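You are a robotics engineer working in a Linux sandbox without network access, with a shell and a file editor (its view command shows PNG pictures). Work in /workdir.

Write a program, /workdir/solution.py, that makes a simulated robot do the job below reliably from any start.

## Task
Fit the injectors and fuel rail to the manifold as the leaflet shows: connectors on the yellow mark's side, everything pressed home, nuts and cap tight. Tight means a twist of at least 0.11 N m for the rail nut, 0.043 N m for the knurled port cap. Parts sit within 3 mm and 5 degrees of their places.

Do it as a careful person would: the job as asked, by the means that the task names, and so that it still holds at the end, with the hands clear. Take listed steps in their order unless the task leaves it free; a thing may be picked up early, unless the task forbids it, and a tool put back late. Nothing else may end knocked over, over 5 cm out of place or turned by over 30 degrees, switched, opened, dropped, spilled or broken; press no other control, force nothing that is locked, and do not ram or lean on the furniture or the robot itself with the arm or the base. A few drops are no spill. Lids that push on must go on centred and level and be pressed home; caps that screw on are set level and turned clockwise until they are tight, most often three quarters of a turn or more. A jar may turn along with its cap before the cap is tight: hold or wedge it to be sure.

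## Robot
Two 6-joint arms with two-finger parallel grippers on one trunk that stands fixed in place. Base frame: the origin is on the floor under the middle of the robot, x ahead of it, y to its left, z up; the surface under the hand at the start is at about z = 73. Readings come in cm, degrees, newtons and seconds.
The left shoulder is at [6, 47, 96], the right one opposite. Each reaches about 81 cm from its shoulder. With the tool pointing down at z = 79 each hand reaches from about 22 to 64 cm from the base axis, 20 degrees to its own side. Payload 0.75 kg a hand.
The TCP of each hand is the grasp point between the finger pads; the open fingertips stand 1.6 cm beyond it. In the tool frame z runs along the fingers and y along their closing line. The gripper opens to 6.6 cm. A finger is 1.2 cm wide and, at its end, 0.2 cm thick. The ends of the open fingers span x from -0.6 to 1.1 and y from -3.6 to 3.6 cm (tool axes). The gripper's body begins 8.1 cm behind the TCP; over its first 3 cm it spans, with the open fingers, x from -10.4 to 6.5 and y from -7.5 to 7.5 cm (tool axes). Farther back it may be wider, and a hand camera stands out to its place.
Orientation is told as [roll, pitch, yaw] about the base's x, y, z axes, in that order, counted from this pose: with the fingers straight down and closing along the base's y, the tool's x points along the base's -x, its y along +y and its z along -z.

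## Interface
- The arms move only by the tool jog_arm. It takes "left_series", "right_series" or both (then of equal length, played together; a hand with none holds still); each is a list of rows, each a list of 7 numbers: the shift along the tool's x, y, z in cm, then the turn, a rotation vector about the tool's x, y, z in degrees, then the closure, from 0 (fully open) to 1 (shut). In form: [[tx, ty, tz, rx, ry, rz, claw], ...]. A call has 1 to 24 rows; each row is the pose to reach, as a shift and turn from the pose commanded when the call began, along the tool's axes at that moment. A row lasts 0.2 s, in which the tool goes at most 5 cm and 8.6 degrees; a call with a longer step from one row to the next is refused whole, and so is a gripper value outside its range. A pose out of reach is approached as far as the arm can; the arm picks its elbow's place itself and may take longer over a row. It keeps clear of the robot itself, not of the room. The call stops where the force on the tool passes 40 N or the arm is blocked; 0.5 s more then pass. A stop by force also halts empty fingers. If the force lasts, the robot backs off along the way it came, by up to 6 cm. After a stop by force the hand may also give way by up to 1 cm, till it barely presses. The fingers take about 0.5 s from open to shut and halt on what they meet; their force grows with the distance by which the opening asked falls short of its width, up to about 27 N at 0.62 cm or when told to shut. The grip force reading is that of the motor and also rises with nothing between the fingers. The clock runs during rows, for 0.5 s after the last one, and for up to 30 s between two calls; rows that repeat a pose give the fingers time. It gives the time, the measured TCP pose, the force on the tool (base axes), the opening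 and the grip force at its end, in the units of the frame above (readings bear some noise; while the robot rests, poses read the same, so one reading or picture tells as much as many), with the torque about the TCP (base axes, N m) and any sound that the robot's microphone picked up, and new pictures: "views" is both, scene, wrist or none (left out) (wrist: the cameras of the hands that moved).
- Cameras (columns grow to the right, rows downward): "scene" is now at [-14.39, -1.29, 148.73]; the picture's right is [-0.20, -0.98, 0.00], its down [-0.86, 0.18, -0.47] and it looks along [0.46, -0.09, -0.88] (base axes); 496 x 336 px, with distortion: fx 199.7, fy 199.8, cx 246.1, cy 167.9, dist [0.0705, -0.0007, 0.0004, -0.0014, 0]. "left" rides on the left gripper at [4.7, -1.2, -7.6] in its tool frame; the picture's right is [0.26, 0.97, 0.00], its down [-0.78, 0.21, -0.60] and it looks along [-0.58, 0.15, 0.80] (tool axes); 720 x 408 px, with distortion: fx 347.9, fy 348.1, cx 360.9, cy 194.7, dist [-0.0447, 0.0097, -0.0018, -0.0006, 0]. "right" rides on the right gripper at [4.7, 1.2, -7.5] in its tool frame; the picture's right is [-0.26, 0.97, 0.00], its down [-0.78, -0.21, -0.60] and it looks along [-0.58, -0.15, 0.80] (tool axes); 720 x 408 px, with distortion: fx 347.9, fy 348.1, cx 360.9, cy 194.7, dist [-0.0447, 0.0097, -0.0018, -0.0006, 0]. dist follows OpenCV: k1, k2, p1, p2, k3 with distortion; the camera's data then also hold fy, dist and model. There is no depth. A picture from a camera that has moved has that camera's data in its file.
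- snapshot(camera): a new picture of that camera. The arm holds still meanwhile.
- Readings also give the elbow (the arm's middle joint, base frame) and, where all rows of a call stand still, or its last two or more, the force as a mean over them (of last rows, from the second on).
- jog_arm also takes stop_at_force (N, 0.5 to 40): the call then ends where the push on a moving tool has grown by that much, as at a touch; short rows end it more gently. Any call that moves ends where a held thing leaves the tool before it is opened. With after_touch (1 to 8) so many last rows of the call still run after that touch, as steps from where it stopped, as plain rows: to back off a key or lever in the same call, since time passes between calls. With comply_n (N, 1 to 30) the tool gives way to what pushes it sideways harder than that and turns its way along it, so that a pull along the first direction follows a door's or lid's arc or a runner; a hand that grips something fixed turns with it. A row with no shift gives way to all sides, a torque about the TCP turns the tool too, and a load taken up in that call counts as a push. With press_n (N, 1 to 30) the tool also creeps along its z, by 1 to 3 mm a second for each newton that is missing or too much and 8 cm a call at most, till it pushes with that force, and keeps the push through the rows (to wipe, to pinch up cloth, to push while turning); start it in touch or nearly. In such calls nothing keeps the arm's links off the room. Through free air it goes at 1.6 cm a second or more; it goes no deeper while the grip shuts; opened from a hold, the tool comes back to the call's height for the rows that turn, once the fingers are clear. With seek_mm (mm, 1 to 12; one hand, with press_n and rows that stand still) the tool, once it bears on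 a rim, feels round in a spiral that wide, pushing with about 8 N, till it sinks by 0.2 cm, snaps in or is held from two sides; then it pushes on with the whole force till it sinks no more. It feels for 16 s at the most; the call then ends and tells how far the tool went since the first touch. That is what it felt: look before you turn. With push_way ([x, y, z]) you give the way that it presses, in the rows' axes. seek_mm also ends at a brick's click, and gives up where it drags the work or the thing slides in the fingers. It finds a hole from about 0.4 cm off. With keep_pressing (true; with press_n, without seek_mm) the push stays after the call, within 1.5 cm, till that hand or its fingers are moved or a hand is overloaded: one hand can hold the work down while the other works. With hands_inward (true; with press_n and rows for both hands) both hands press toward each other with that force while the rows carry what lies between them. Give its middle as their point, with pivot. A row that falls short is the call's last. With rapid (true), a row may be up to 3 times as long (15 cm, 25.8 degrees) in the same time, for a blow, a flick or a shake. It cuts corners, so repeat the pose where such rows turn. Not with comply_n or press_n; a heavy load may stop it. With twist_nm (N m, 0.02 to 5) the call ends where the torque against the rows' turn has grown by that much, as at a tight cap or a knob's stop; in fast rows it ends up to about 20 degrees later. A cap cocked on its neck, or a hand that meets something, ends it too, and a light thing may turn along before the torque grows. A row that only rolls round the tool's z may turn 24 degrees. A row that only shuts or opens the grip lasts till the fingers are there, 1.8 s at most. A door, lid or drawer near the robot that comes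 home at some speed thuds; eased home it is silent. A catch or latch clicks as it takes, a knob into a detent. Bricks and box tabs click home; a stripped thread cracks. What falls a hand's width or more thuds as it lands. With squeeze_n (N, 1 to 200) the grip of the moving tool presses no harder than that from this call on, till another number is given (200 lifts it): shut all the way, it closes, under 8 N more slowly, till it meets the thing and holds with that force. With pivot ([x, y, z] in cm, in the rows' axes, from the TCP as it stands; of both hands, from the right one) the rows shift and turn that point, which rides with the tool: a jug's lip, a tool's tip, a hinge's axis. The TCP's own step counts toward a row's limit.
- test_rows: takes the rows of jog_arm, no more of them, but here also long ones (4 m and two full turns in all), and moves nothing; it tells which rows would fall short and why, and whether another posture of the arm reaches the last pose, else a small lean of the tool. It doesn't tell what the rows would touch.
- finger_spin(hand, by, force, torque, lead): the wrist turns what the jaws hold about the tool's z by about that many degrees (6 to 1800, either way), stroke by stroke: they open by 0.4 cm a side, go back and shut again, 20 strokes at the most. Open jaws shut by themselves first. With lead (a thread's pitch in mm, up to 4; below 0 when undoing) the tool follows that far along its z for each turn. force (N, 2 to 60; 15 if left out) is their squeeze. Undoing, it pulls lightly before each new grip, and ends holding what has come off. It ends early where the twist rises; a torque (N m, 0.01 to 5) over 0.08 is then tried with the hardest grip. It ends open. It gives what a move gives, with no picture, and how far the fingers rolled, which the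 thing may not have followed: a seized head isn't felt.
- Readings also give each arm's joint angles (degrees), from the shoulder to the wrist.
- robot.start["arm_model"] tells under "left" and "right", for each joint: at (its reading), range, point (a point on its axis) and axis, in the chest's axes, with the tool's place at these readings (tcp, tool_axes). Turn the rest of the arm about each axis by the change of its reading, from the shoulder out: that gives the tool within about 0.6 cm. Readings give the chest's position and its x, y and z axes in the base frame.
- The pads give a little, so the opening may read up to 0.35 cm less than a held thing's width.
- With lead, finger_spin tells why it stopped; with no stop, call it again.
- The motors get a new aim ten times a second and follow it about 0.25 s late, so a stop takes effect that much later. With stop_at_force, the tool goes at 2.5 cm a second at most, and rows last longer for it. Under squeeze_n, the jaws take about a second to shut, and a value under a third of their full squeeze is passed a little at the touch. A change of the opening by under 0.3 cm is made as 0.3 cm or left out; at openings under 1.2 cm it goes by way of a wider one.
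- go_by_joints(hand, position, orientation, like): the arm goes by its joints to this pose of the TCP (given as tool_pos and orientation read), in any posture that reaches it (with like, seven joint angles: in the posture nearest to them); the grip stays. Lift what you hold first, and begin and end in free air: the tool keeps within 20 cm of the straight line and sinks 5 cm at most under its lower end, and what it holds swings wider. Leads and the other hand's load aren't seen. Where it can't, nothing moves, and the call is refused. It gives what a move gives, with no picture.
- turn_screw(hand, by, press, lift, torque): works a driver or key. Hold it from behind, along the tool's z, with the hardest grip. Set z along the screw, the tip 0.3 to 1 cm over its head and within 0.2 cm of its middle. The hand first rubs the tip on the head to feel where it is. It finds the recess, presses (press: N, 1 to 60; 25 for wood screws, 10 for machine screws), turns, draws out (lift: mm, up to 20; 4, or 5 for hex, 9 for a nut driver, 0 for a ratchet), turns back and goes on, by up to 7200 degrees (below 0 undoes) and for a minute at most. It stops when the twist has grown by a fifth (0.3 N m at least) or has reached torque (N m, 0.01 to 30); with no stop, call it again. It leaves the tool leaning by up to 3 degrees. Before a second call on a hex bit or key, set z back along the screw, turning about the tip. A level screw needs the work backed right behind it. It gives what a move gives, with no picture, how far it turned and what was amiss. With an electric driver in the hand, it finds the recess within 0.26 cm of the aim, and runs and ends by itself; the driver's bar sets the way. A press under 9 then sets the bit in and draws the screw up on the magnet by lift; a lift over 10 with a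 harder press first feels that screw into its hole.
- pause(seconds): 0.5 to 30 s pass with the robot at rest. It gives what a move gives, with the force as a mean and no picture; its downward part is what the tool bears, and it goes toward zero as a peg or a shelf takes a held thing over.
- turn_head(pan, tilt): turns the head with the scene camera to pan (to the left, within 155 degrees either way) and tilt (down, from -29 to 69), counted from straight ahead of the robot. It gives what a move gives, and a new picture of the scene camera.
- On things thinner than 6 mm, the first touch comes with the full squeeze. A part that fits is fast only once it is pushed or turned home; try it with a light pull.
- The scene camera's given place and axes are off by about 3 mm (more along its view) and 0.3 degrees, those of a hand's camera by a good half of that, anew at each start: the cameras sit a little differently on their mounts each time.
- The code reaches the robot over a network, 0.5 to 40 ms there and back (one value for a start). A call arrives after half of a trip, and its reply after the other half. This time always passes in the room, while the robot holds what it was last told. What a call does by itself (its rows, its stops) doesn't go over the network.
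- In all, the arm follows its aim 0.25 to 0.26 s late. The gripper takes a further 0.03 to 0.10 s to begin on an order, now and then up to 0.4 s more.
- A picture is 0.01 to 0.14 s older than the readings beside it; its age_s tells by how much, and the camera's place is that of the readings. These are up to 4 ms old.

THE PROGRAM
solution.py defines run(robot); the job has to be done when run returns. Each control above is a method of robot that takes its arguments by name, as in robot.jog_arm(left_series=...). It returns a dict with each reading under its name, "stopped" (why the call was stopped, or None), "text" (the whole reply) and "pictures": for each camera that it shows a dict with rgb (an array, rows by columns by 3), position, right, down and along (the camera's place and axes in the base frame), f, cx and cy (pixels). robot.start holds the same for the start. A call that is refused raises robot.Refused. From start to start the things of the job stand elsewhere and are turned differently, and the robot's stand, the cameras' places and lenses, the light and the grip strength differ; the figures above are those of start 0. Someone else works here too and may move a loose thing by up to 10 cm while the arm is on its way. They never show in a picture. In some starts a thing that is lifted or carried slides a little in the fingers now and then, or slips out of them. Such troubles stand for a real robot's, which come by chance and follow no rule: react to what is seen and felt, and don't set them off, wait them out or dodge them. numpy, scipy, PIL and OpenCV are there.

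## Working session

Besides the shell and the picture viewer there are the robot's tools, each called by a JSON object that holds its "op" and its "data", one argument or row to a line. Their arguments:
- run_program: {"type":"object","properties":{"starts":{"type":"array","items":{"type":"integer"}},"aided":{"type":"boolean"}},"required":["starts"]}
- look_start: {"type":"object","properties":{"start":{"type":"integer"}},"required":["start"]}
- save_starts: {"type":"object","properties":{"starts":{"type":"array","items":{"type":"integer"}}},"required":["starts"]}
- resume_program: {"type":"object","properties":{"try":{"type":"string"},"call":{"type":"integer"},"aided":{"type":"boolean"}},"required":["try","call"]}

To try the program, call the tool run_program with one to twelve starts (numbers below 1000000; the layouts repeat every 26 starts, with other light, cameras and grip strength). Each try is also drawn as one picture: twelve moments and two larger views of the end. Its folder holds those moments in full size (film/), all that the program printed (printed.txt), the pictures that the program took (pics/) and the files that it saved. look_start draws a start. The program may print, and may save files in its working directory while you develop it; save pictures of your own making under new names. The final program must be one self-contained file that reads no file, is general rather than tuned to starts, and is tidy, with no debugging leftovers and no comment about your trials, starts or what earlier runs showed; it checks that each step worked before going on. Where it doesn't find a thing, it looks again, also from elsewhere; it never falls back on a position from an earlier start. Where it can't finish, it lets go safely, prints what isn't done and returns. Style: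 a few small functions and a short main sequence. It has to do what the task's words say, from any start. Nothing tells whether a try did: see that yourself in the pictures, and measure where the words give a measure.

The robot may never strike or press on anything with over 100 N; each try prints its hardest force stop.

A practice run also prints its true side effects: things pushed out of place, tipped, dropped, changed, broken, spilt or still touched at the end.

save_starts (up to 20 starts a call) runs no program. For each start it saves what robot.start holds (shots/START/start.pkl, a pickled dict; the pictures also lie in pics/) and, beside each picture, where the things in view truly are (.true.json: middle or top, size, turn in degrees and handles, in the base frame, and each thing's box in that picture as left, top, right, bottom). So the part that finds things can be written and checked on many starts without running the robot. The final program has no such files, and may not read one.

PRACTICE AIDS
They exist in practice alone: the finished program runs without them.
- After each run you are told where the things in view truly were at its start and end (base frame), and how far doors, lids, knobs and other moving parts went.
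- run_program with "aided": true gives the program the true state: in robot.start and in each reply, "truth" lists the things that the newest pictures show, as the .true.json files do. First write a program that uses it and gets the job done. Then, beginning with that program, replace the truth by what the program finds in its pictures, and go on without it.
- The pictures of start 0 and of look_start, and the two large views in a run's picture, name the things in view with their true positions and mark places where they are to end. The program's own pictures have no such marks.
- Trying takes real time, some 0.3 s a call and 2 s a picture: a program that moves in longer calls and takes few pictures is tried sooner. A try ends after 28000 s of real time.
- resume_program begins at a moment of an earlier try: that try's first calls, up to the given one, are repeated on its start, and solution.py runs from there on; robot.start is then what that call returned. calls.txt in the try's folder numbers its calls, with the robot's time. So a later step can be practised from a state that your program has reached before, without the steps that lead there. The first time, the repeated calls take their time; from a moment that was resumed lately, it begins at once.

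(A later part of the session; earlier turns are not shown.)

```bash
cd /workdir; cat src/e_arm.py
```

```text
# ---------------------------------------------------------------- an arm with its hand and camera

LIMITS = np.array([(-120, 120), (-95, 66), (24, 170), (-135, 135), (10, 122), (-172, 172)])
PLAY = np.array([0.12, 0.9, 0.35, 0.15, 0.2, 0.15])      # how far each joint trails its aim
STIFFNESS = np.array([1, 4, 3.3, 0.45, 1.2, 0.2])      # N m for each degree
UPPER_ARM, FOREARM, HAND = at(5.955, 0, 30), at(0, 0, 30), at(0, 0, 19.98)
WIDE = 6.6
TOUCH = 11      # an upward force that the joints' friction does not explain


def finger_hulls(opening):
    """Convex pieces of the two fingers, as the hand's camera sees them."""
    blade = [(0.87, 0.04, 1.78), (-0.12, 0, 1.66), (-2.54, 0.67, -5), (2.07, 2.95, -4.5), (-2.54, 3.5, -5),
             (2.4, 0.6, -4.5)]
    hump = [(x, y, z) for x, z in ((3.2, -4.9), (3.5, -5.7), (3, -6.7), (0, -7), (0, -5)) for y in (0.6, 3)]
    return [np.add(piece, (0, opening / 2, 0)) * (1, side, 1) for piece in (blade, hump) for side in (1, -1)]


def finger_shape(opening):
    s = Shape(0.15)
    for a, b, c, d in (blade[:4] for blade in finger_hulls(opening)[:2]):
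        for start, end in ((a, b), (b, b + 0.7 * (c - b)), (a, a + 0.6 * (d - a))):
            s.line(start, end)
    return s


@lru_cache
def hand_balls(opening):
    """Balls that fill the hand, with a margin that grows away from the fingertips: their middles and radii."""
    balls = []
    for back in (0.1, 0.4, 0.7, 1.1, 1.6, 2.2, 3, 4, 5.2, 6.6, 8):
        r = min(0.08 + 0.18 * back, 1.5)
        low, high = -0.12 - 0.36 * back + 0.8 * r, 0.87 + 0.24 * back + (back > 6) * 0.8 - 0.8 * r
        for x, side in product(np.linspace(low, high, 3), (1, -1)):
            balls.append((x, side * (opening / 2 + r + 0.08 * back), TIP_Z - back, r + 0.06 * back))
    balls += [(x, y, z, 2.8) for x, y, z in product(np.linspace(-8.7, 4.8, 5), np.linspace(-5.8, 5.8, 4), (-9.8, -13))]
    balls += [(0, 0, z, 5.5) for z in (-17, -22)]
    return np.array(balls)[:, :3], np.array(balls)[:, 3]


class Arm:
    def __init__(self, robot, side, things, sounds):
        self.robot, self.side, self.things, self.sounds = robot, side, things, sounds
        self.sign = 1 if side == "left" else -1
        self.shoulder = np.array([6, 47 * self.sign, 96.0])
        self.errors = np.zeros(18)      # of the joints' zeros, the shoulder's place and the tool's
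        self.sightings = []
        self.opening, self.is_shut, self.held, self.grip = WIDE, False, None, EYE
        self.read(robot.start)
        self.aim = self.read_pose
        self.mount = inv(self.read_pose) @ View(robot.start["pictures"][side]).pose

    # ------------------------------------------------ kinematics

    def forward(self, q, errors=np.zeros(18)):
        a = np.moveaxis(q + errors[:6], -1, 0)
        return (at(self.shoulder) @ twist(errors[6:12]) @ rz(a[0]) @ ry(a[1]) @ UPPER_ARM @ ry(a[2]) @ FOREARM
                @ rz(a[3]) @ ry(a[4]) @ rz(a[5]) @ HAND @ twist(errors[12:]))

    def backward(self, T, errors=np.zeros(18)):
        """Joint angles for a pose; where it is out of reach, the elbow comes out straight."""
        T = inv(at(self.shoulder) @ twist(errors[6:12])) @ T @ inv(HAND @ twist(errors[12:]))
        x, y, z = np.moveaxis(T[..., :3, 3], -1, 0)
        upper, crook, fore = np.hypot(5.955, 30), np.arctan2(5.955, 30), FOREARM[2, 3]
        bend = np.arccos(np.clip((x * x + y * y + z * z - upper ** 2 - fore ** 2) / (2 * upper * fore), -1, 1))
        rise = np.arctan2(np.hypot(x, y), z) - np.arctan2(fore * np.sin(bend), upper + fore * np.cos(bend))
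        q = [np.degrees(a) for a in (np.arctan2(y, x), rise - crook, bend + crook)]
        M = ry(-q[1] - q[2]) @ rz(-q[0]) @ T
        q += [np.degrees(np.arctan2(M[..., 1, 2], M[..., 0, 2])), tilt_of(M),
              np.degrees(np.arctan2(M[..., 2, 1], -M[..., 2, 0]))]
        return np.stack(q, -1) - errors[:6]

    def joints(self, T):
        return self.backward(T, self.errors)

    def margin(self, T):
        """Degrees left to the nearest joint limit; negative if the pose cannot be taken."""
        q = self.joints(T)
        return np.minimum(q - LIMITS[:, 0], LIMITS[:, 1] - q).min(-1)

    @property
    def pose(self):
        return self.forward(self.q, self.errors)

    def room(self, poses, opening=None, skip=(), cap=3.0):
        """The gap that the hand, with what it holds, has at each pose."""
        points, radii = hand_balls(round(self.opening if opening is None else opening, 1))
        if self.held and self.held not in skip:
            load = carry(inv(self.grip), self.held.shape.skin[0][:80])
            points, radii = np.r_[points, load], np.r_[radii, np.zeros(len(load))]
        things = [t for t in self.things if t is not self.held and t not in skip]
        return clearance(things, carry(poses, points), radii, cap)

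    # ------------------------------------------------ moves

    def read(self, reply):
        self.reply = reply
        roll, pitch, yaw = reply[self.side + "_orientation"]
        self.read_pose = at(reply[self.side + "_tool_pos"]) @ rz(yaw) @ ry(pitch) @ rx(roll) @ DOWN
        self.q = self.backward(self.read_pose)
        self.width, self.force = reply[self.side + "_grip_width"], np.array(reply[self.side + "_contact_force"])
        self.sounds += [line for line in reply["text"].splitlines() if line.startswith("heard")]

    def send(self, aims, **options):
        """One call that takes the commanded pose through these aims."""
        claw = 1.0 if self.is_shut else 1 - self.opening / WIDE
        steps = inv(self.aim) @ aims
        rows = np.c_[steps[:, :3, 3], rotation_of(steps), np.full(len(aims), claw)]
        self.read(self.robot.jog_arm(**{self.side + "_series": rows.tolist()}, **options))
        self.aim = self.read_pose if self.reply["stopped"] else aims[-1]
        if self.held:
            self.held.pose = self.pose @ inv(self.grip)
            if self.width < 0.55 * self.opening:
                lost, self.held = self.held, None
                raise Trouble(f"the {lost.kind.name} slipped from the fingers")

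    def nudge(self, *shifts, **options):
        """Shift the commanded pose, row by row, without turning it."""
        self.send(at(np.array(shifts)) @ self.aim, **options)

    def follow(self, path, pace=3.5, **options):
        """Take the joints along a dense path, with each aim a little ahead to make up for friction."""
        aims, changes = [self.backward(self.aim)], np.diff(np.r_[[self.q], path], axis=0)
        lead = aims[0] - self.q
        for q, change in zip(path, changes):
            lead = np.clip(lead + 12 * PLAY * change, -PLAY, PLAY)
            aims.append(q + lead)
        poses = self.forward(np.array(aims))
        steps = inv(poses[:-1]) @ poses[1:]
        effort = np.cumsum(np.maximum(np.linalg.norm(steps[:, :3, 3], axis=1) / pace,
                                      np.linalg.norm(rotation_of(steps), axis=1) / min(7.5, 4 * pace)))
        marks = np.linspace(0, effort[-1], int(effort[-1]) + 2)[1:]
        aims = np.array([np.interp(marks, np.r_[0, effort], joint) for joint in np.transpose(aims)]).T
        for part in np.array_split(self.forward(aims), (len(aims) + 23) // 24):
            self.send(part, **options)
            if self.reply["stopped"] and "twist_nm" in options:
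                return
            if self.reply["stopped"]:
                raise Trouble(f"the {self.side} arm was stopped: {self.reply['stopped']}")
        self.aim = self.forward(aims[-1] + 0.5 * (np.abs(lead) == PLAY) * (self.q - path[-1]))

    def slide(self, T, pace=1.5, **options):
        """Move the tool in a straight line."""
        start, share = self.pose, np.linspace(0, 1, 21)[1:, None]
        way = np.r_[rotation_of(T @ inv(start)), T[:3, 3] - start[:3, 3]]
        path = twist(share * way, start[:3, 3]) @ start
        if self.margin(path).min() < min(self.margin(start), 0) - 6:
            raise Trouble(f"the {self.side} arm cannot reach that far")
        self.follow(self.joints(path), pace, **options)

    def settle(self, T, within=0.07):
        """Come down to the pose again and again, each joint from one side, till the readings agree with it.

        Where the hand bears on something, it stays just above that.
        """
        if apart(self.pose[:3, 3], T[:3, 3]) > 0.9 or np.abs(self.joints(T) - self.q).max() > 3:
            self.slide(T)
        trail = []  # dbg
        for gain in (0.9, 0.5, 0.4, 0.3, 0.3):
            goal = self.joints(T)
            side = np.where(self.joints(lifted(-1, T)) > goal - 0.03, 1, -1)
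            back = side * (2 * PLAY + (0.3, 0.7, 0.4, 0.3, 0.3, 0.2))
            self.send(self.forward(goal + side * PLAY - np.outer((1, 1, 0.4, 0), back)))
            miss = (self.pose - T)[:3, 3]
            trail.append(-self.force[2] if self.force[2] > TOUCH else np.linalg.norm(miss * (1, 1, 0.5)))  # dbg
            if self.force[2] > TOUCH or self.reply["stopped"]:
                T = lifted(miss[2] + 0.1, T)
                continue
            self.aim = at(gain * miss) @ self.aim
            if np.linalg.norm(miss * (1, 1, 0.5)) < within:
                break
        note("settle" if trail[-1] < 2 * within and min(trail) > 0 else "UNSETTLED", np.array(trail))

    def push(self, point, force, give):
        """Push straight down at a point of the hand or its load, which may sink by give, or till something snaps."""
        start, aim, idle = self.pose, self.backward(self.aim), np.clip(self.force[2], 2, 6)
        levers = np.degrees(carry(self.forward(self.q + 0.01 * np.eye(6), self.errors) @ inv(start), point) - point)
        wanted, sounds = 0, len(self.sounds)
        trail = []  # dbg
        for _ in range(12):
            wanted += min(4, force + idle - self.force[2])
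            sunk = np.clip(start[2, 3] - self.pose[2, 3] + 0.15, 0, give)
            level = aim + self.joints(lifted(-sunk, start)) - self.joints(start)
            self.send(self.forward(np.tile(level - wanted * levers[:, 2] / STIFFNESS, (3, 1))))
            trail.append((round(self.force[2] - idle), start[2, 3] - self.pose[2, 3]))  # dbg
            is_hard = self.force[2] - idle > force - 1 or np.linalg.norm(self.force) > 35
            if is_hard or self.reply["stopped"] or len(self.sounds) > sounds:
                break
        note("push", idle, *np.array(trail).T, (self.pose - start)[:2, 3], self.force)
        if not self.reply["stopped"]:
            self.send(self.forward(level - np.outer((0.6, 0.2, 0), wanted * levers[:, 2] / STIFFNESS)))

    def travel(self, T, opening=None):
        """Rise clear of things, then go to a pose by the joints, lifting the arm over whatever is in the way."""
        opening = opening or self.opening
        rises = lifted(np.arange(0, 13, 1.5), self.pose)
        rises = rises[:max(1, np.argmin(np.r_[self.margin(rises) > -3, False]))]
        k = self.room(rises, max(self.opening, opening), cap=1.5).round(2).argmax()
        if k:
            self.slide(rises[k])
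        goal, lift = self.joints(T), np.array([0, -7, 0, 0, 0, 0])
        need = min(2.5, *self.room(np.array([self.pose, T]), opening)) - 0.2
        routes = []
        for up, down in sorted(product(range(6), repeat=2), key=sum):
            stops = [self.q, self.q + up * lift, goal + down * lift, goal]
            path = np.concatenate([np.linspace(a, b, int(np.abs(b - a).max() / 1.5) + 2)[1:]
                                   for a, b in zip(stops, stops[1:])])
            routes.append((self.room(self.forward(path, self.errors), opening).min(), path))
            if routes[-1][0] > need:
                break
        room, path = max(routes, key=lambda route: route[0])
        note("travel room", room, need) if room < 1 else 0
        if room < min(need, 0.3):
            raise Trouble(f"the {self.side} arm has no free way")
        self.opening = opening
        self.follow(path, 2.5 if self.held else 3.5)
        if apart(self.pose[:3, 3], T[:3, 3]) > 3:
            raise Trouble(f"the {self.side} arm fell short of its goal")

    def swing(self, centre, angle, rise=0.0, **options):
        """Turn the tool about the upright line through a point."""
        share = np.linspace(0, 1, 25)[1:, None]
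        self.follow(self.joints(twist(share * (0, 0, angle, 0, 0, rise), centre) @ self.pose), 2, **options)

    def fingers(self, opening, squeeze=200):
        """Open to this width, or with 0 shut with this force."""
        self.opening, self.is_shut = opening or self.opening, not opening
        self.send(np.array([self.aim] * 4), squeeze_n=squeeze)
        self.opening = opening or self.width

    def effort(self, poses, opening, skip=()):
        """How awkward it is to work at each tool pose; infinite if it cannot be done."""
        cost = np.full(poses.shape[:-2], np.inf)
        good = poses[..., 2, 2] < -0.5
        T = poses[good]
        margin = np.min([self.margin(T), self.margin(lifted(3, T)), self.margin(T @ at(0, 0, -5))], 0)
        room = np.full(len(T), -1.0)
        if (margin > 0).any():
            room[margin > 0] = self.room(T[margin > 0], opening, skip, 0.4)
        cramped = np.select([room < -0.5, room < -0.15], [np.inf, 6]) + 8 * (0.4 - room) ** 2
        cost[good] = np.maximum(1 - margin / 20, 0) ** 2 + cramped
        return cost

    def stroke_effort(self, poses, opening, skip, count):
        """The worst effort on the way from each pose through the next count poses, which go round in a circle."""
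        cost = self.effort(poses, opening, skip)
        if count:
            q = self.joints(poses)
            cost += (np.abs(np.roll(q, -1, -3) - q).max(-1) / 45) ** 4
        return np.max([np.roll(cost, -k, -2) for k in range(count + 1)], 0)

    def park(self):
        self.travel(at(27, 55 * self.sign, 103) @ DOWN, WIDE)

    # ------------------------------------------------ looking

    def snap(self):
        view = View(self.robot.snapshot(camera=self.side)["pictures"][self.side])
        view.pose = self.pose @ self.mount
        view.free = view.without(finger_hulls(self.width), self.pose)
        view.q = self.q
        return view

    def viewpoints(self, point, distance, least_room=2.5):
        """Tool poses from which the camera has the point in clear sight, just past the fingertips."""
        lean, aside, roll = grid((-20, 0, 18, 35, 50), (-20, 0, 20), range(-180, 180, 45))
        toward = point - self.shoulder
        poses = rz(np.degrees(np.arctan2(toward[1], toward[0]))) @ ry(-lean) @ rx(aside) @ DOWN @ rz(roll)
        eye = self.mount[:3, 3]
        poses = at(point) @ poses @ at(-eye - distance * unit((PAD_X, 0, 3.0) - eye))
        eyes = carry(poses, eye)
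        poses = poses[(self.margin(poses) > 3) & (unit(eyes - point)[:, 2] > 0.55)]
        if len(poses):
            poses = poses[self.room(poses, WIDE, cap=least_room + 1) > least_room]
        return poses

    def fit_mount(self, views):
        """Find how the camera truly sits on the hand, from where it shows the open fingers."""
        for view in views:
            view.pose, view.free = self.mount, np.ones_like(view.free)
        fingers, _ = fit_edges(views, finger_shape(WIDE), EYE, (0.17, 0.17), self.mount[:3, 3],
                               reaches=(24, 16, 10, 6, 4, 3))
        self.mount = inv(fingers) @ self.mount

    def sight(self, view, manifold):
        """Learn the arm's errors from where a picture shows the manifold."""
        T, tool, known = manifold.pose, self.forward(view.q, self.errors)[:3, 3], len(self.sightings)
        view.pose = self.forward(view.q, self.errors) @ self.mount
        if known < 4:
            turns = np.r_[[(0, 0, 0)], grid(*[np.linspace(-8, 8, 21)] * 3).T] / (1 if known < 2 else 2)
            poses = at(tool) @ turn(turns) @ at(-tool) @ T
            T = poses[edge_scores(view, manifold.shape, poses).argmax()]
        T, match = fit_edges([view], manifold.shape, T, (2, 0.7), tool, reaches=(12, 8, 5, 3, 3))
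        points = view.outline(manifold.shape, T)[0]
        if match < 0.5 or len(points) < 200:
            return
        points = points[RANDOM.permutation(len(points))[:20]]
        self.sightings.append((view.q, carry(manifold.pose @ inv(T), points), unit(carry(inv(view.pose), points))))
        q, points, rays = map(np.array, zip(*self.sightings))
        doubt = np.repeat((1, 4, 0.5, 1.5, 0.1, 0.15), 3)

        def misfit(errors):
            seen = unit(carry(inv(self.forward(q, errors) @ self.mount), points))
            return np.r_[(seen - rays).ravel() / 0.005, errors / doubt]

        self.errors = least_squares(misfit, self.errors, loss="soft_l1").x
```

```bash
cd /workdir; cat src/f_bench.py src/g_plan.py
```

```text
# ---------------------------------------------------------------- getting to know the bench

class Bench:
    """The robot, its arms and all that it knows to be on the table."""

    def __init__(self, robot):
        self.robot, self.things, self.sounds = robot, [base_plate()], []
        self.arms = [Arm(robot, side, self.things, self.sounds) for side in ("left", "right")]
        self.busy = None        # the arm that is over the table
        self.work = None        # the part that is being fitted

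    def all(self, kind):
        return [thing for thing in self.things if thing.kind is kind]

    def others(self, thing):
        return [other for other in self.things if other is not thing]

    @property
    def manifold(self):
        return self.all(MANIFOLD)[0]

    def use(self, arm):
        """Only one arm is over the table at a time."""
        if self.busy not in (None, arm):
            self.busy.park()
        self.busy = arm
        return arm

    def overview(self):
        """Find the big things with the head's camera."""
        for arm in self.arms:
            arm.park()
        for pan, tilt in ((0, 50), (-12, 44), (12, 56)):
            views = [View(self.robot.turn_head(pan=pan, tilt=tilt)["pictures"]["scene"])]
            T, match = find_manifold(views)
            if match > 0.56:
                self.things.append(Thing(MANIFOLD, T, True))
                L, score = find_leaflet(views, self.manifold)
                note("overview", T[:3, 3], match, L[:3, 3], yaw_of(L), score)
                self.things.append(Thing(LEAFLET, L, True))
                return
        raise Trouble("the manifold was not found")

    def calibrate(self, arm):
        """Look at the manifold in many postures, to learn where the hand truly is."""
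        self.use(arm)
        targets = carry(self.manifold.pose, grid((2,), (0, 6 * arm.sign), (4,)).T)
        poses = np.concatenate([arm.viewpoints(target, 30, 6) for target in targets])
        q = arm.joints(poses) * (1, 1, 1, 1.5, 1.5, 0.7)
        novelty, views = 1000 - apart(q, np.median(q, 0)), []
        while len(arm.sightings) < 9:
            if len(views) > 16:
                raise Trouble(f"the {arm.side} camera does not make out the manifold")
            k = novelty.argmax()
            novelty = np.minimum(novelty, apart(q, q[k]))
            arm.travel(poses[k], WIDE)
            views.append(arm.snap())
            if len(views) == 1:
                arm.fit_mount([arm.snap()])
            arm.sight(views[-1], self.manifold)
        note(arm.side, len(views), arm.errors[:12])
        for view in views:
            view.pose = arm.forward(view.q, arm.errors) @ arm.mount
        return views

    def scan(self, arm):
        """Pictures that show this arm's half of the table twice over."""
        self.use(arm)
        cells = grid(np.arange(23, 78, 3), np.arange(0, 62, 3) * arm.sign, (TABLE + 1,)).T
        cells = cells[apart(cells[:, :2], arm.shoulder[:2]) < 78]
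        cells = RANDOM.permutation(cells[clearance(self.things, cells[:, None], np.zeros(1)) > 0.5])
        poses = np.concatenate([arm.viewpoints(cell, 34) for cell in cells[::9]])
        probe, views = arm.snap(), []

        def shown(camera):
            probe.pose = camera
            return probe.sees(cells) & (apart(cells, probe.eye) < 50) & (unit(probe.eye - cells)[:, 2] > 0.5)

        sights = np.array([shown(T @ arm.mount) for T in poses])
        counts = np.zeros(len(cells))
        for _ in range(12):
            gains = sights @ np.select([counts == 0, counts == 1], [1, 0.4])
            k = gains.argmax()
            if gains[k] < 5:
                break
            arm.travel(poses[k], WIDE)
            views.append(arm.snap())
            counts += shown(views[-1].pose) & ~hidden(cells, views[-1].eye, self.things)
            sights[apart(poses[:, :3, 3], poses[k, :3, 3]) < 6] = False
        return views

    def survey(self):
        self.overview()
        views = [view for arm in self.arms for view in self.calibrate(arm) + self.scan(arm)]
        for kind in LOOSE:
            find(kind, views, self.things)

    def look(self, point, distance, skip=None, count=2):
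        """Close pictures of a point from different sides, by the arm that is nearest to it."""
        for arm in sorted(self.arms, key=lambda a: apart(a.shoulder, point) - 12 * (a is self.busy)):
            poses = arm.viewpoints(point, distance)
            eyes = carry(poses, arm.mount[:3, 3])
            clear = np.array([not hidden(point[None], eye, self.others(skip), 0.4)[0] for eye in eyes], bool)
            if clear.sum() > 3 or len(poses) > 20:
                break
        else:
            return self.look(point, distance + 5, skip, count) if distance < 40 else []
        self.use(arm)
        rays, views = unit(eyes - point), []
        cost = 100 * (1 - rays[:, 2]) + 200 * ~clear
        for _ in range(count):
            k = (cost + 0.3 * np.abs(arm.joints(poses) - arm.q).max(1)).argmin()
            arm.travel(poses[k], WIDE)
            views.append(arm.snap())
            cost += 300 * np.maximum(0.6 - apart(rays, rays[k]), 0)
        return views

    def inspect(self, thing):
        """Look closely at a loose thing to learn its pose; tells whether it is there."""
        kind = thing.kind
        views = self.look(thing.middle, 14 + 0.5 * kind.size, thing)
        T, score = locate(kind, views, carry(thing.pose, kind.patch[0]), self.others(thing))
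        if score > 0.19:
            thing.pose = T
        note("inspect", kind.name, score, T[:3, 3], tilt_of(T), tell(thing))
        return score > 0.19

    def seek(self, kind, near):
        """A loose thing of this kind; one that is not where it was is sought nearby, then all over the table."""
        views, mistakes = [], []
        for _ in range(10):
            loose = [thing for thing in self.all(kind) if not thing.fitted]
            if loose:
                thing = min(loose, key=lambda t: (t.setbacks, t is not self.work, apart(t.middle, near)))
                if self.inspect(thing):
                    return thing
                self.things.remove(thing)
                mistakes.append(thing)
                below = np.r_[thing.middle[:2], TABLE + 1]
                find(kind, self.look(below, 30, count=3), self.things, mistakes)
            else:
                views, mistakes = [view for arm in self.arms for view in self.scan(arm)], []
            find(kind, views, self.things, mistakes)
        raise Trouble(f"no loose {kind.name} was found")


# ---------------------------------------------------------------- choosing arm and grip

SPINS = rz(np.arange(0, -360, -15))
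SLACK = 1.0     # how much wider than a thing the fingers open


@dataclass
class Move:
    arm: Arm
    width: float
    source: np.ndarray      # the thing's pose now; a round thing may count as turned about its axis
    grip: np.ndarray
    target: np.ndarray
    is_last: bool = True


@lru_cache
def grips_of(kind, hold):
    """Those grips of a hold in which the hand keeps clear of the thing itself."""
    points, radii = hand_balls(round(hold.width + SLACK, 1))
    return hold.grips[clearance([Thing(kind, EYE)], carry(hold.grips, points), radii, floor=-99) > -0.12]


def stopovers(thing, things, rests):
    """Free places where the thing could be put down on the table."""
    kind, n = thing.kind, 1500
    places = RANDOM.uniform((25, -45, 0), (58, 45, 0), (n, 3)) * RANDOM.choice([(1, 1, 1), (1, 0.3, 1)], n)
    poses = at(places) @ kind.strewn(n, rests)
    points = carry(poses, kind.shape.skin[0][:60])
    others = [t for t in things if t is not thing]
    free = clearance(others, points * (1, 1, 0) + (TABLE + 1.5) * UP, np.zeros(60), floor=-99) > 2.4
    return poses[free & (points[..., 0].min(1) > 24)][:60 if kind.is_round else 150]


def is_cramped(arms, thing, obstacle):
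    """Whether this further obstacle would leave no good way to take the thing."""
    for arm, hold in product(arms, [*thing.kind.holds, *thing.kind.spare_holds]):
        poses = thing.pose @ SPINS[:, None] @ grips_of(thing.kind, hold)
        poses = poses[arm.effort(poses, hold.width + SLACK, [thing]) < 4]
        points, radii = hand_balls(hold.width + SLACK)
        if len(poses) and clearance([obstacle], carry(poses, points), radii, floor=-99).max() > 1:
            return False
    return True


def plan(arms, thing, seat, stroke=0, by_table=False):
    """The next move that brings the thing to its seat, by way of the table if need be.

    From the seat, the hand is to have room for a clockwise stroke of so many degrees.
    """
    kind, holds = thing.kind, [*thing.kind.holds, *thing.kind.spare_holds]
    grips = np.concatenate([grips_of(kind, hold) for hold in holds])
    which = np.concatenate([np.full(len(grips_of(kind, hold)), k) for k, hold in enumerate(holds)])
    spins = SPINS if kind.is_round else EYE[None]

    def efforts(poses, count=0, extra=0.0):
        """For each row of poses, each arm and each grip: the least effort, and the pose that has it."""
        costs = np.stack([np.concatenate([
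            arm.stroke_effort(poses[:, :, None] @ grips_of(kind, hold), hold.width + SLACK, [thing], count)
            for hold in holds], 2) for arm in arms], 2) + np.reshape(extra, (-1, 1, 1))
        costs += RANDOM.uniform(0, 0.3 * thing.setbacks, costs.shape)
        return costs.min(1), costs.argmin(1)

    ways = spins if kind is RAIL else SPINS
    to_turn = np.sqrt(np.abs(yaw_of(ways))) / 10 * (kind is INJECTOR)
    here, there = (thing.pose @ spins)[None], (seat @ ways)[None]
    (take, take_as), (put, put_as) = efforts(here), efforts(there, stroke // 15, to_turn)
    pads = carry(grips, (PAD_X, 0, 1.2))
    fuss = (0.3 * np.abs(pads[:, 1]) + 0.05 * pads[:, 1] ** 2) * (kind is RAIL)
    askew = 1 + grips[:, 2, 2] + 5 * (1 - unit(carry(grips, arms[0].mount[:3, 3]) - pads)[:, 2])
    put = np.where(which < len(kind.holds), put + fuss + askew * (2 if stroke else 1), np.inf)
    if by_table or (take + put).min() > put.min() + 3:
        stops = stopovers(thing, arms[0].things, kind.steady_rests)[:, None] @ spins[::2]
        costs, costs_as = efforts(stops)
        costs, onward = costs + fuss, put[0]
        for _ in range(3):
            values = 3 + (costs + onward).min((1, 2))[:, None, None]
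            onward = np.minimum(put[0], (costs + values).min(0, initial=np.inf))
        put, put_as, there = np.r_[put, costs + values], np.r_[put_as, costs_as], [*there, *stops]
        put[0] = np.inf if by_table else put[0]
    total = take + put
    k, a, g = np.unravel_index(total.argmin(), total.shape)
    if np.isinf(total.min()):
        raise Trouble(f"there is no way to get hold of the {kind.name}")
    note("plan", kind.name, arms[a].side, "direct" if k == 0 else "relay", "cost", take[0, a, g], put[k, a, g], "pitch", 180 - tilt_of(grips[g]), "top", bool(grips[g][2, 0] > 0), "hold", which[g])
    source, target = here[0, take_as[0, a, g]], there[k][put_as[k, a, g]]
    return Move(arms[a], holds[which[g]].width, source, grips[g], target, k == 0)


def plan_aside(arm):
    """A pose on the table in which the held thing can be put down, at rest if the grip allows it."""
    hanging = turn(rotation_of(DOWN @ inv(arm.grip)))
    for rests in (arm.held.kind.steady_rests, [hanging]):
        spins = SPINS if arm.held.kind.is_round else EYE
        stops = (stopovers(arm.held, arm.things, rests)[:, None] @ spins).reshape(-1, 4, 4)
        costs = arm.effort(stops @ arm.grip, arm.opening + SLACK, [arm.held])
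        if np.any(costs < 5):
            return stops[(costs + 0.02 * apart(stops[:, :3, 3], arm.held.middle)).argmin()]
    raise Trouble(f"there is no room to put down the {arm.held.kind.name}")


def plan_stroke(bench, thing, angle):
    """A grip from which an upright thing can be turned by this angle or a good part of it, and that part."""
    hold = thing.kind.holds[0]
    grips = hold.grips[(hold.grips[:, 2, 2] < -0.65) & (np.abs(hold.grips[:, 1, 1]) > 0.99)]
    poses = at(thing.pose[:3, 3]) @ SPINS[::-1 if angle > 0 else 1, None] @ grips
    for count in range(min(8, int(abs(angle) / 15) + 1), 0, -1):
        costs = np.array([arm.stroke_effort(poses, hold.width + SLACK, [thing], count) + 0.1 * (arm is not bench.busy)
                          for arm in bench.arms]) + 0.5 * (1 + grips[:, 2, 2])
        if costs.min() < 0.5 + 3 / count:
            a, k, g = np.unravel_index(costs.argmin(), costs.shape)
            note("plan stroke", bench.arms[a].side, costs.min(), 180 - tilt_of(grips[g]), count)
            move = Move(bench.arms[a], hold.width, thing.pose, inv(thing.pose) @ poses[k, g], thing.pose)
            return move, np.clip(angle, -15 * count, 15 * count)
    raise Trouble(f"no hand has room to turn the {thing.kind.name}")
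```

```bash
cd /workdir; cat src/h_handle.py
```

```text
# ---------------------------------------------------------------- taking, carrying and setting down

def close_on(arm, thing, T, width):
    """Come down to a tool pose and shut the fingers on a thing that is about this wide."""
    arm.settle(lifted(0.6, T), 0.3)
    arm.settle(T, 0.1)
    arm.fingers(0, thing.kind.squeeze)
    if not -0.5 < arm.width - width < 0.65:
        note("width", arm.width, width)
        raise Trouble(f"the fingers missed the {thing.kind.name}")


def pick_up(bench, thing, move):
    """Take a loose thing, aiming by close pictures, and lift it."""
    arm = bench.use(move.arm)
    thing.pose, views = move.source, []
    arm.travel(thing.pose @ move.grip @ at(0, 0, -5), move.width + SLACK)
    for near in (at(0, 0, -1.5), EYE):
        views.append(arm.snap())
        T, match = fit_edges(views, thing.shape, thing.pose, (1, 0.15), blockers=bench.others(thing))
        score = colour_scores(views[-1:], thing.shape, T[None])[0]
        note("hover", match, score, T[:3, 3] - thing.pose[:3, 3], rotation_of(T @ inv(thing.pose)))
        if match * score < 0.1:
            raise Trouble(f"the {thing.kind.name} is no longer where it was")
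        thing.pose = T
        arm.slide(lifted(0.6, thing.pose @ move.grip @ near))
    close_on(arm, thing, thing.pose @ move.grip, move.width)
    off = inv(move.grip) @ inv(thing.pose) @ arm.pose
    note("shut", arm.width, arm.reply[arm.side + "_grip_force"], off[:3, 3], rotation_of(off))
    arm.held, arm.grip = thing, move.grip @ at(off[:3, 3] * (1, 0, 1)) @ ry(rotation_of(off)[1])
    arm.slide(lifted(3, arm.pose))


def sense_grip(arm, view):
    """Correct how the thing sits in the fingers, where it may have slid."""
    thing, shape = arm.held, arm.held.shape
    frame = at(carry(arm.grip, (PAD_X, 0, 1.3))) @ rz(yaw_of(arm.grip @ rz(90)) - 90)
    view.pose = inv(frame) @ arm.grip @ arm.mount
    slip = np.array((0.5, 10, 0.1 if thing.kind.is_round else 6, 0.35, 0.02, 0.35))
    slid = twist(np.r_[np.zeros((1, 6)), RANDOM.normal(size=(1500, 6))] * slip) @ inv(frame)
    starts = slid[0], slid[edge_scores(view, shape, slid).argmax()], search([view], shape, slid[:400], slip / 2, -99)[0]
    poses, matches = map(np.array, zip(*[fit_edges([view], shape, T, (1, 3, 2, 0.12, 0.05, 0.12), np.zeros(3))
                                         for T in starts]))
    scores = matches * (1 + colour_scores([view], shape, poses))
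    k = np.argmax(scores * (1.08, 1, 1))
    note("in hand" if k == 0 else "SLID", k, matches, scores, (poses[k] @ frame)[:3, 3], rotation_of(poses[k] @ frame))
    arm.grip = inv(frame @ poses[k]) @ arm.grip
    thing.pose, view.pose = arm.pose @ inv(arm.grip), arm.pose @ arm.mount
    note("   in hand", tell(thing))


def sense_shift(bench, view, kind, place):
    """How far what bears this kind of thing is seen from where the arm's readings put it, about this place."""
    base = bench.all(RAIL if kind in (REGULATOR, CAP) else MANIFOLD)[0]
    T, match = fit_edges([view], base.shape, base.pose, (0.3, 0.15), place, bench.others(base))
    shift = T @ inv(base.pose)
    note("manifold", match, carry(shift, place) - place, rotation_of(shift))
    return shift if match > 0.35 else EYE


def let_go(arm):
    if arm.is_shut:
        arm.held = None
        arm.fingers(arm.opening + SLACK + 0.1)
        arm.slide(lifted(3, arm.pose))


def lay(arm, target):
    """Put the held thing down on the table."""
    arm.travel(lifted(3, target @ arm.grip))
    sense_grip(arm, arm.snap())
    arm.settle(lifted(0.6, target @ arm.grip), 0.2)
    arm.nudge(-0.4 * UP, -0.75 * UP)
    let_go(arm)


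def free_hand(arm):
    if arm.held and not arm.held.fitted:
        lay(arm, plan_aside(arm))
    let_go(arm)


def fetch(bench, kind, seat, **wishes):
    """Get a loose thing of this kind into a hand that can bring it to the seat."""
    for _ in range(5):
        bench.work = bench.seek(kind, seat[:3, 3])
        move = plan(bench.arms, bench.work, seat, **wishes)
        pick_up(bench, bench.work, move)
        if move.is_last:
            return move
        lay(move.arm, move.target)
    raise Trouble(f"the {kind.name} could not be got into a useful grip")


def hover(bench, move, entry, heights):
    """Bring the held thing over its seat, which it meets at the height entry; gives the seat as it is seen."""
    arm, thing = move.arm, move.arm.held
    for height in heights:
        view = arm.snap()
        sense_grip(arm, view)
        T = (move.target @ arm.grip)[None]
        if arm.margin(T) < -3 or arm.room(T, skip=[thing]) < -0.55:
            raise Trouble(f"the {thing.kind.name} has slid too far in the fingers")
        target = sense_shift(bench, view, thing.kind, move.target[:3, 3] + entry * UP) @ move.target
        arm.settle(lifted(entry + height, target @ arm.grip), 0.2 if height > 0.6 else 0.07)
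    return target


def insert(bench, step, seat):
    """Fetch a part and lower it into its seat."""
    move = fetch(bench, step.kind, seat)
    arm, peck = move.arm, min(step.entry - step.depth, 0.75)
    arm.travel(lifted(step.entry + 3, move.target @ arm.grip))
    for attempt in range(5):
        target = hover(bench, move, step.entry, (1.0, 0.3)[attempt > 0:])
        arm.nudge(*np.outer(np.linspace(0, peck + 0.45, 7)[1:], -UP))
        sense_grip(arm, arm.snap())
        left = (arm.held.pose - target)[:3, 3]
        note("lowered", left, arm.force)
        if left[2] < step.entry - peck / 2 and np.hypot(*left[:2]) < 0.6:
            arm.held.fitted = True
            if left[2] > step.depth + 0.2:
                arm.slide(lifted(step.depth - left[2], arm.pose), 0.5)
            return
        arm.slide(lifted(step.entry + 0.5 - left[2], arm.pose))
    raise Trouble(f"the {step.kind.name} does not go into its seat")


def start_thread(bench, step, seat):
    """Fetch a part, set it on its thread and turn it till it holds against a light pull."""
    move = fetch(bench, step.kind, seat, stroke=60)
    arm, thing = move.arm, move.arm.held
    arm.travel(lifted(step.entry + 3, move.target @ arm.grip))
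    for attempt in range(5):
        target = hover(bench, move, step.entry, (1.2, 0.5)[attempt > 0:])
        arm.nudge(*np.outer(np.linspace(0.2, 1.6, 8), -UP))
        arm.swing(target[:3, 3], -60, -0.2)
        height = arm.pose[2, 3]
        note("set down", (thing.pose - target)[:3, 3], arm.force)
        arm.slide(lifted(1, arm.pose), 0.3)
        note("pulled", arm.pose[2, 3] - height, arm.force, peek(arm, thing))
        if arm.pose[2, 3] < height + 0.35:
            thing.fitted = True
            arm.slide(lifted(height - arm.pose[2, 3], arm.pose))
            let_go(arm)
            thing.pose = lifted(step.depth, seat)
            return
        arm.slide(lifted(1, arm.pose))
        arm.swing(target[:3, 3], 60)
    raise Trouble(f"the {step.kind.name} does not catch its thread")


# ---------------------------------------------------------------- pressing and turning what is on its seat

PRESSING = np.array([ry(-lean) @ DOWN @ rz(roll) @ at(-PAD_X - 0.45 * np.cos(np.radians(roll)), 0, -TIP_Z)
                     for lean in (8, 16, 24, 32, 40) for roll in (0, 180)])
FIRM = 27       # newtons, for a push fit


def reach_over(bench, thing, move):
    """Bring the open hand over a thing on its seat; gives the thing's pose as it is seen."""
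    arm = bench.use(move.arm)
    arm.travel(lifted(3, thing.pose @ move.grip), move.width + SLACK)
    return sense_shift(bench, arm.snap(), thing.kind, thing.middle) @ thing.pose


def press_top(bench, thing, point, opening):
    """Press on a point on top of a thing with the corners of the fingertips, and feel that it is down."""
    poses = at(point) @ SPINS[:, None] @ PRESSING
    costs = np.array([arm.effort(poses, opening, [thing]) + 0.3 * (arm is not bench.busy)
                      + 0.003 * np.abs(arm.joints(poses) - arm.q).max(-1) for arm in bench.arms])
    if np.isinf(costs.min()):
        raise Trouble(f"no hand has room to press on the {thing.kind.name}")
    a, k, g = np.unravel_index(costs.argmin(), costs.shape)
    arm, T = bench.use(bench.arms[a]), poses[k, g]
    arm.travel(lifted(2.5, T), opening + 2)
    T = sense_shift(bench, arm.snap(), thing.kind, point) @ T
    arm.fingers(opening)
    arm.settle(lifted(0.8, T))
    arm.nudge(-0.2 * UP, -0.4 * UP)
    arm.push(carry(arm.pose @ inv(T), point), FIRM, 0.6)
    height = (arm.pose - T)[2, 3]
    note("pressed", height, "tilt", 180 - tilt_of(T))
    arm.slide(lifted(2.5, T))
    if not -0.45 < height < 0.3:
        raise Trouble(f"the {thing.kind.name} is not down on its seat")


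def press_seal(bench, seal, seat):
    let_go(bench.busy)
    seal.pose = seat
    press_top(bench, seal, carry(seat, (0, 0, 1.08)), 1.1)


def press_rail(bench, rail, seat):
    if bench.busy.held:
        bench.busy.push(carry(bench.busy.pose, (PAD_X, 0, 1)), FIRM - 4, 0.6)
    let_go(bench.busy)
    rail.pose = seat
    for y in sorted((-11, 11), key=lambda y: -y * bench.busy.sign):
        press_top(bench, rail, carry(seat, (0, y, RAIL_TOP)), 0.6)


def regrip(bench, thing, pose, angle=0):
    """Take a new hold of a thing that stands loose on its seat; tells how much of the angle that hold can turn."""
    let_go(bench.busy)
    thing.pose = lifted(0.1, pose)
    move, part = plan_stroke(bench, thing, angle)
    seen = reach_over(bench, thing, move)
    close_on(move.arm, thing, seen @ move.grip, move.width)
    move.arm.held, move.arm.grip, thing.pose = thing, inv(seen) @ move.arm.pose, seen
    return part


def snap_in(bench, thing, seat):
    """Push a part down till it is heard to snap home."""
    if not bench.busy.held:
        regrip(bench, thing, seat)
    for extra in (0, 2, 4):
        bench.busy.push(thing.pose[:3, 3], FIRM + extra, 0.7)
        if any("snap" in sound for sound in bench.sounds):
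            return
    raise Trouble(f"the {thing.kind.name} does not snap home")


def press_injector(bench, injector, seat):
    """Turn the injector till its connector faces the yellow mark's side, then push it home."""
    angle, agreed = yaw_of(inv(injector.pose) @ seat), 0
    for _ in range(14):
        part = regrip(bench, injector, seat @ rz(-angle), angle) if abs(angle) > 10 or not bench.busy.held else angle
        arm, start = bench.busy, bench.busy.pose
        if abs(part) > 1:
            arm.swing(injector.pose[:3, 3], part)
            angle -= yaw_of(arm.pose @ inv(start))
        view = arm.snap()
        home = sense_shift(bench, view, INJECTOR, seat[:3, 3]) @ seat
        home = lifted(np.clip((injector.pose - home)[2, 3], 0.1, 0.6), home)
        T, match = max((fit_edges([view], injector.shape, home @ rz(aside - angle), (0.5, 0.5, 4, 0.06, 0.06, 0.1),
                                  carry(home, 4 * UP)) for aside in (-7, 0, 7)), key=lambda fit: fit[1])
        error = yaw_of(inv(T) @ home @ rz(-angle))
        angle += 0.6 * error
        note("to turn", angle, "error", error, match, tell(injector))
        agreed = agreed + 1 if abs(error) < 3 else 0
        if abs(angle) < 1.2 and agreed > 1:
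            return snap_in(bench, injector, seat)
    raise Trouble("the injector does not turn to the yellow mark's side")


def screw_down(bench, thing, seat, pitch, torque):
    """Turn a part clockwise, stroke by stroke, till it has withstood this torque three times running."""
    move, angle = plan_stroke(bench, thing, -120)
    arm, way, resisted = move.arm, (thing.pose - seat)[2, 3], 0
    home = lifted(-way, reach_over(bench, thing, move))
    while resisted < (3 if way < 0.1 else 8):
        if way < -5 * pitch:
            raise Trouble(f"the {thing.kind.name} does not get tight")
        T = lifted(max(way, 0), home @ move.grip)
        close_on(arm, thing, T, move.width)
        start = arm.pose
        log = [feel(arm, start, home)]  # dbg
        arm.swing(home[:3, 3], angle, twist_nm=0.03 + torque / 3)
        log += [feel(arm, start, home)]  # dbg
        resisted = resisted + 1 if arm.reply["stopped"] else 0
        if resisted and yaw_of(arm.pose @ inv(start)) > angle + 15:
            arm.swing(home[:3, 3], -20, twist_nm=torque)
            log += [feel(arm, start, home)]  # dbg
        way += pitch * yaw_of(arm.pose @ inv(start)) / 360
        arm.fingers(move.width + SLACK)
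        note("stroke", way, *log, peek(arm, thing) if resisted or way < 0.1 else "")
        arm.swing(home[:3, 3], -yaw_of(arm.pose @ inv(T)), 0.6)
    if way > 0.2:
        raise Trouble(f"the {thing.kind.name} binds before it is down")
```

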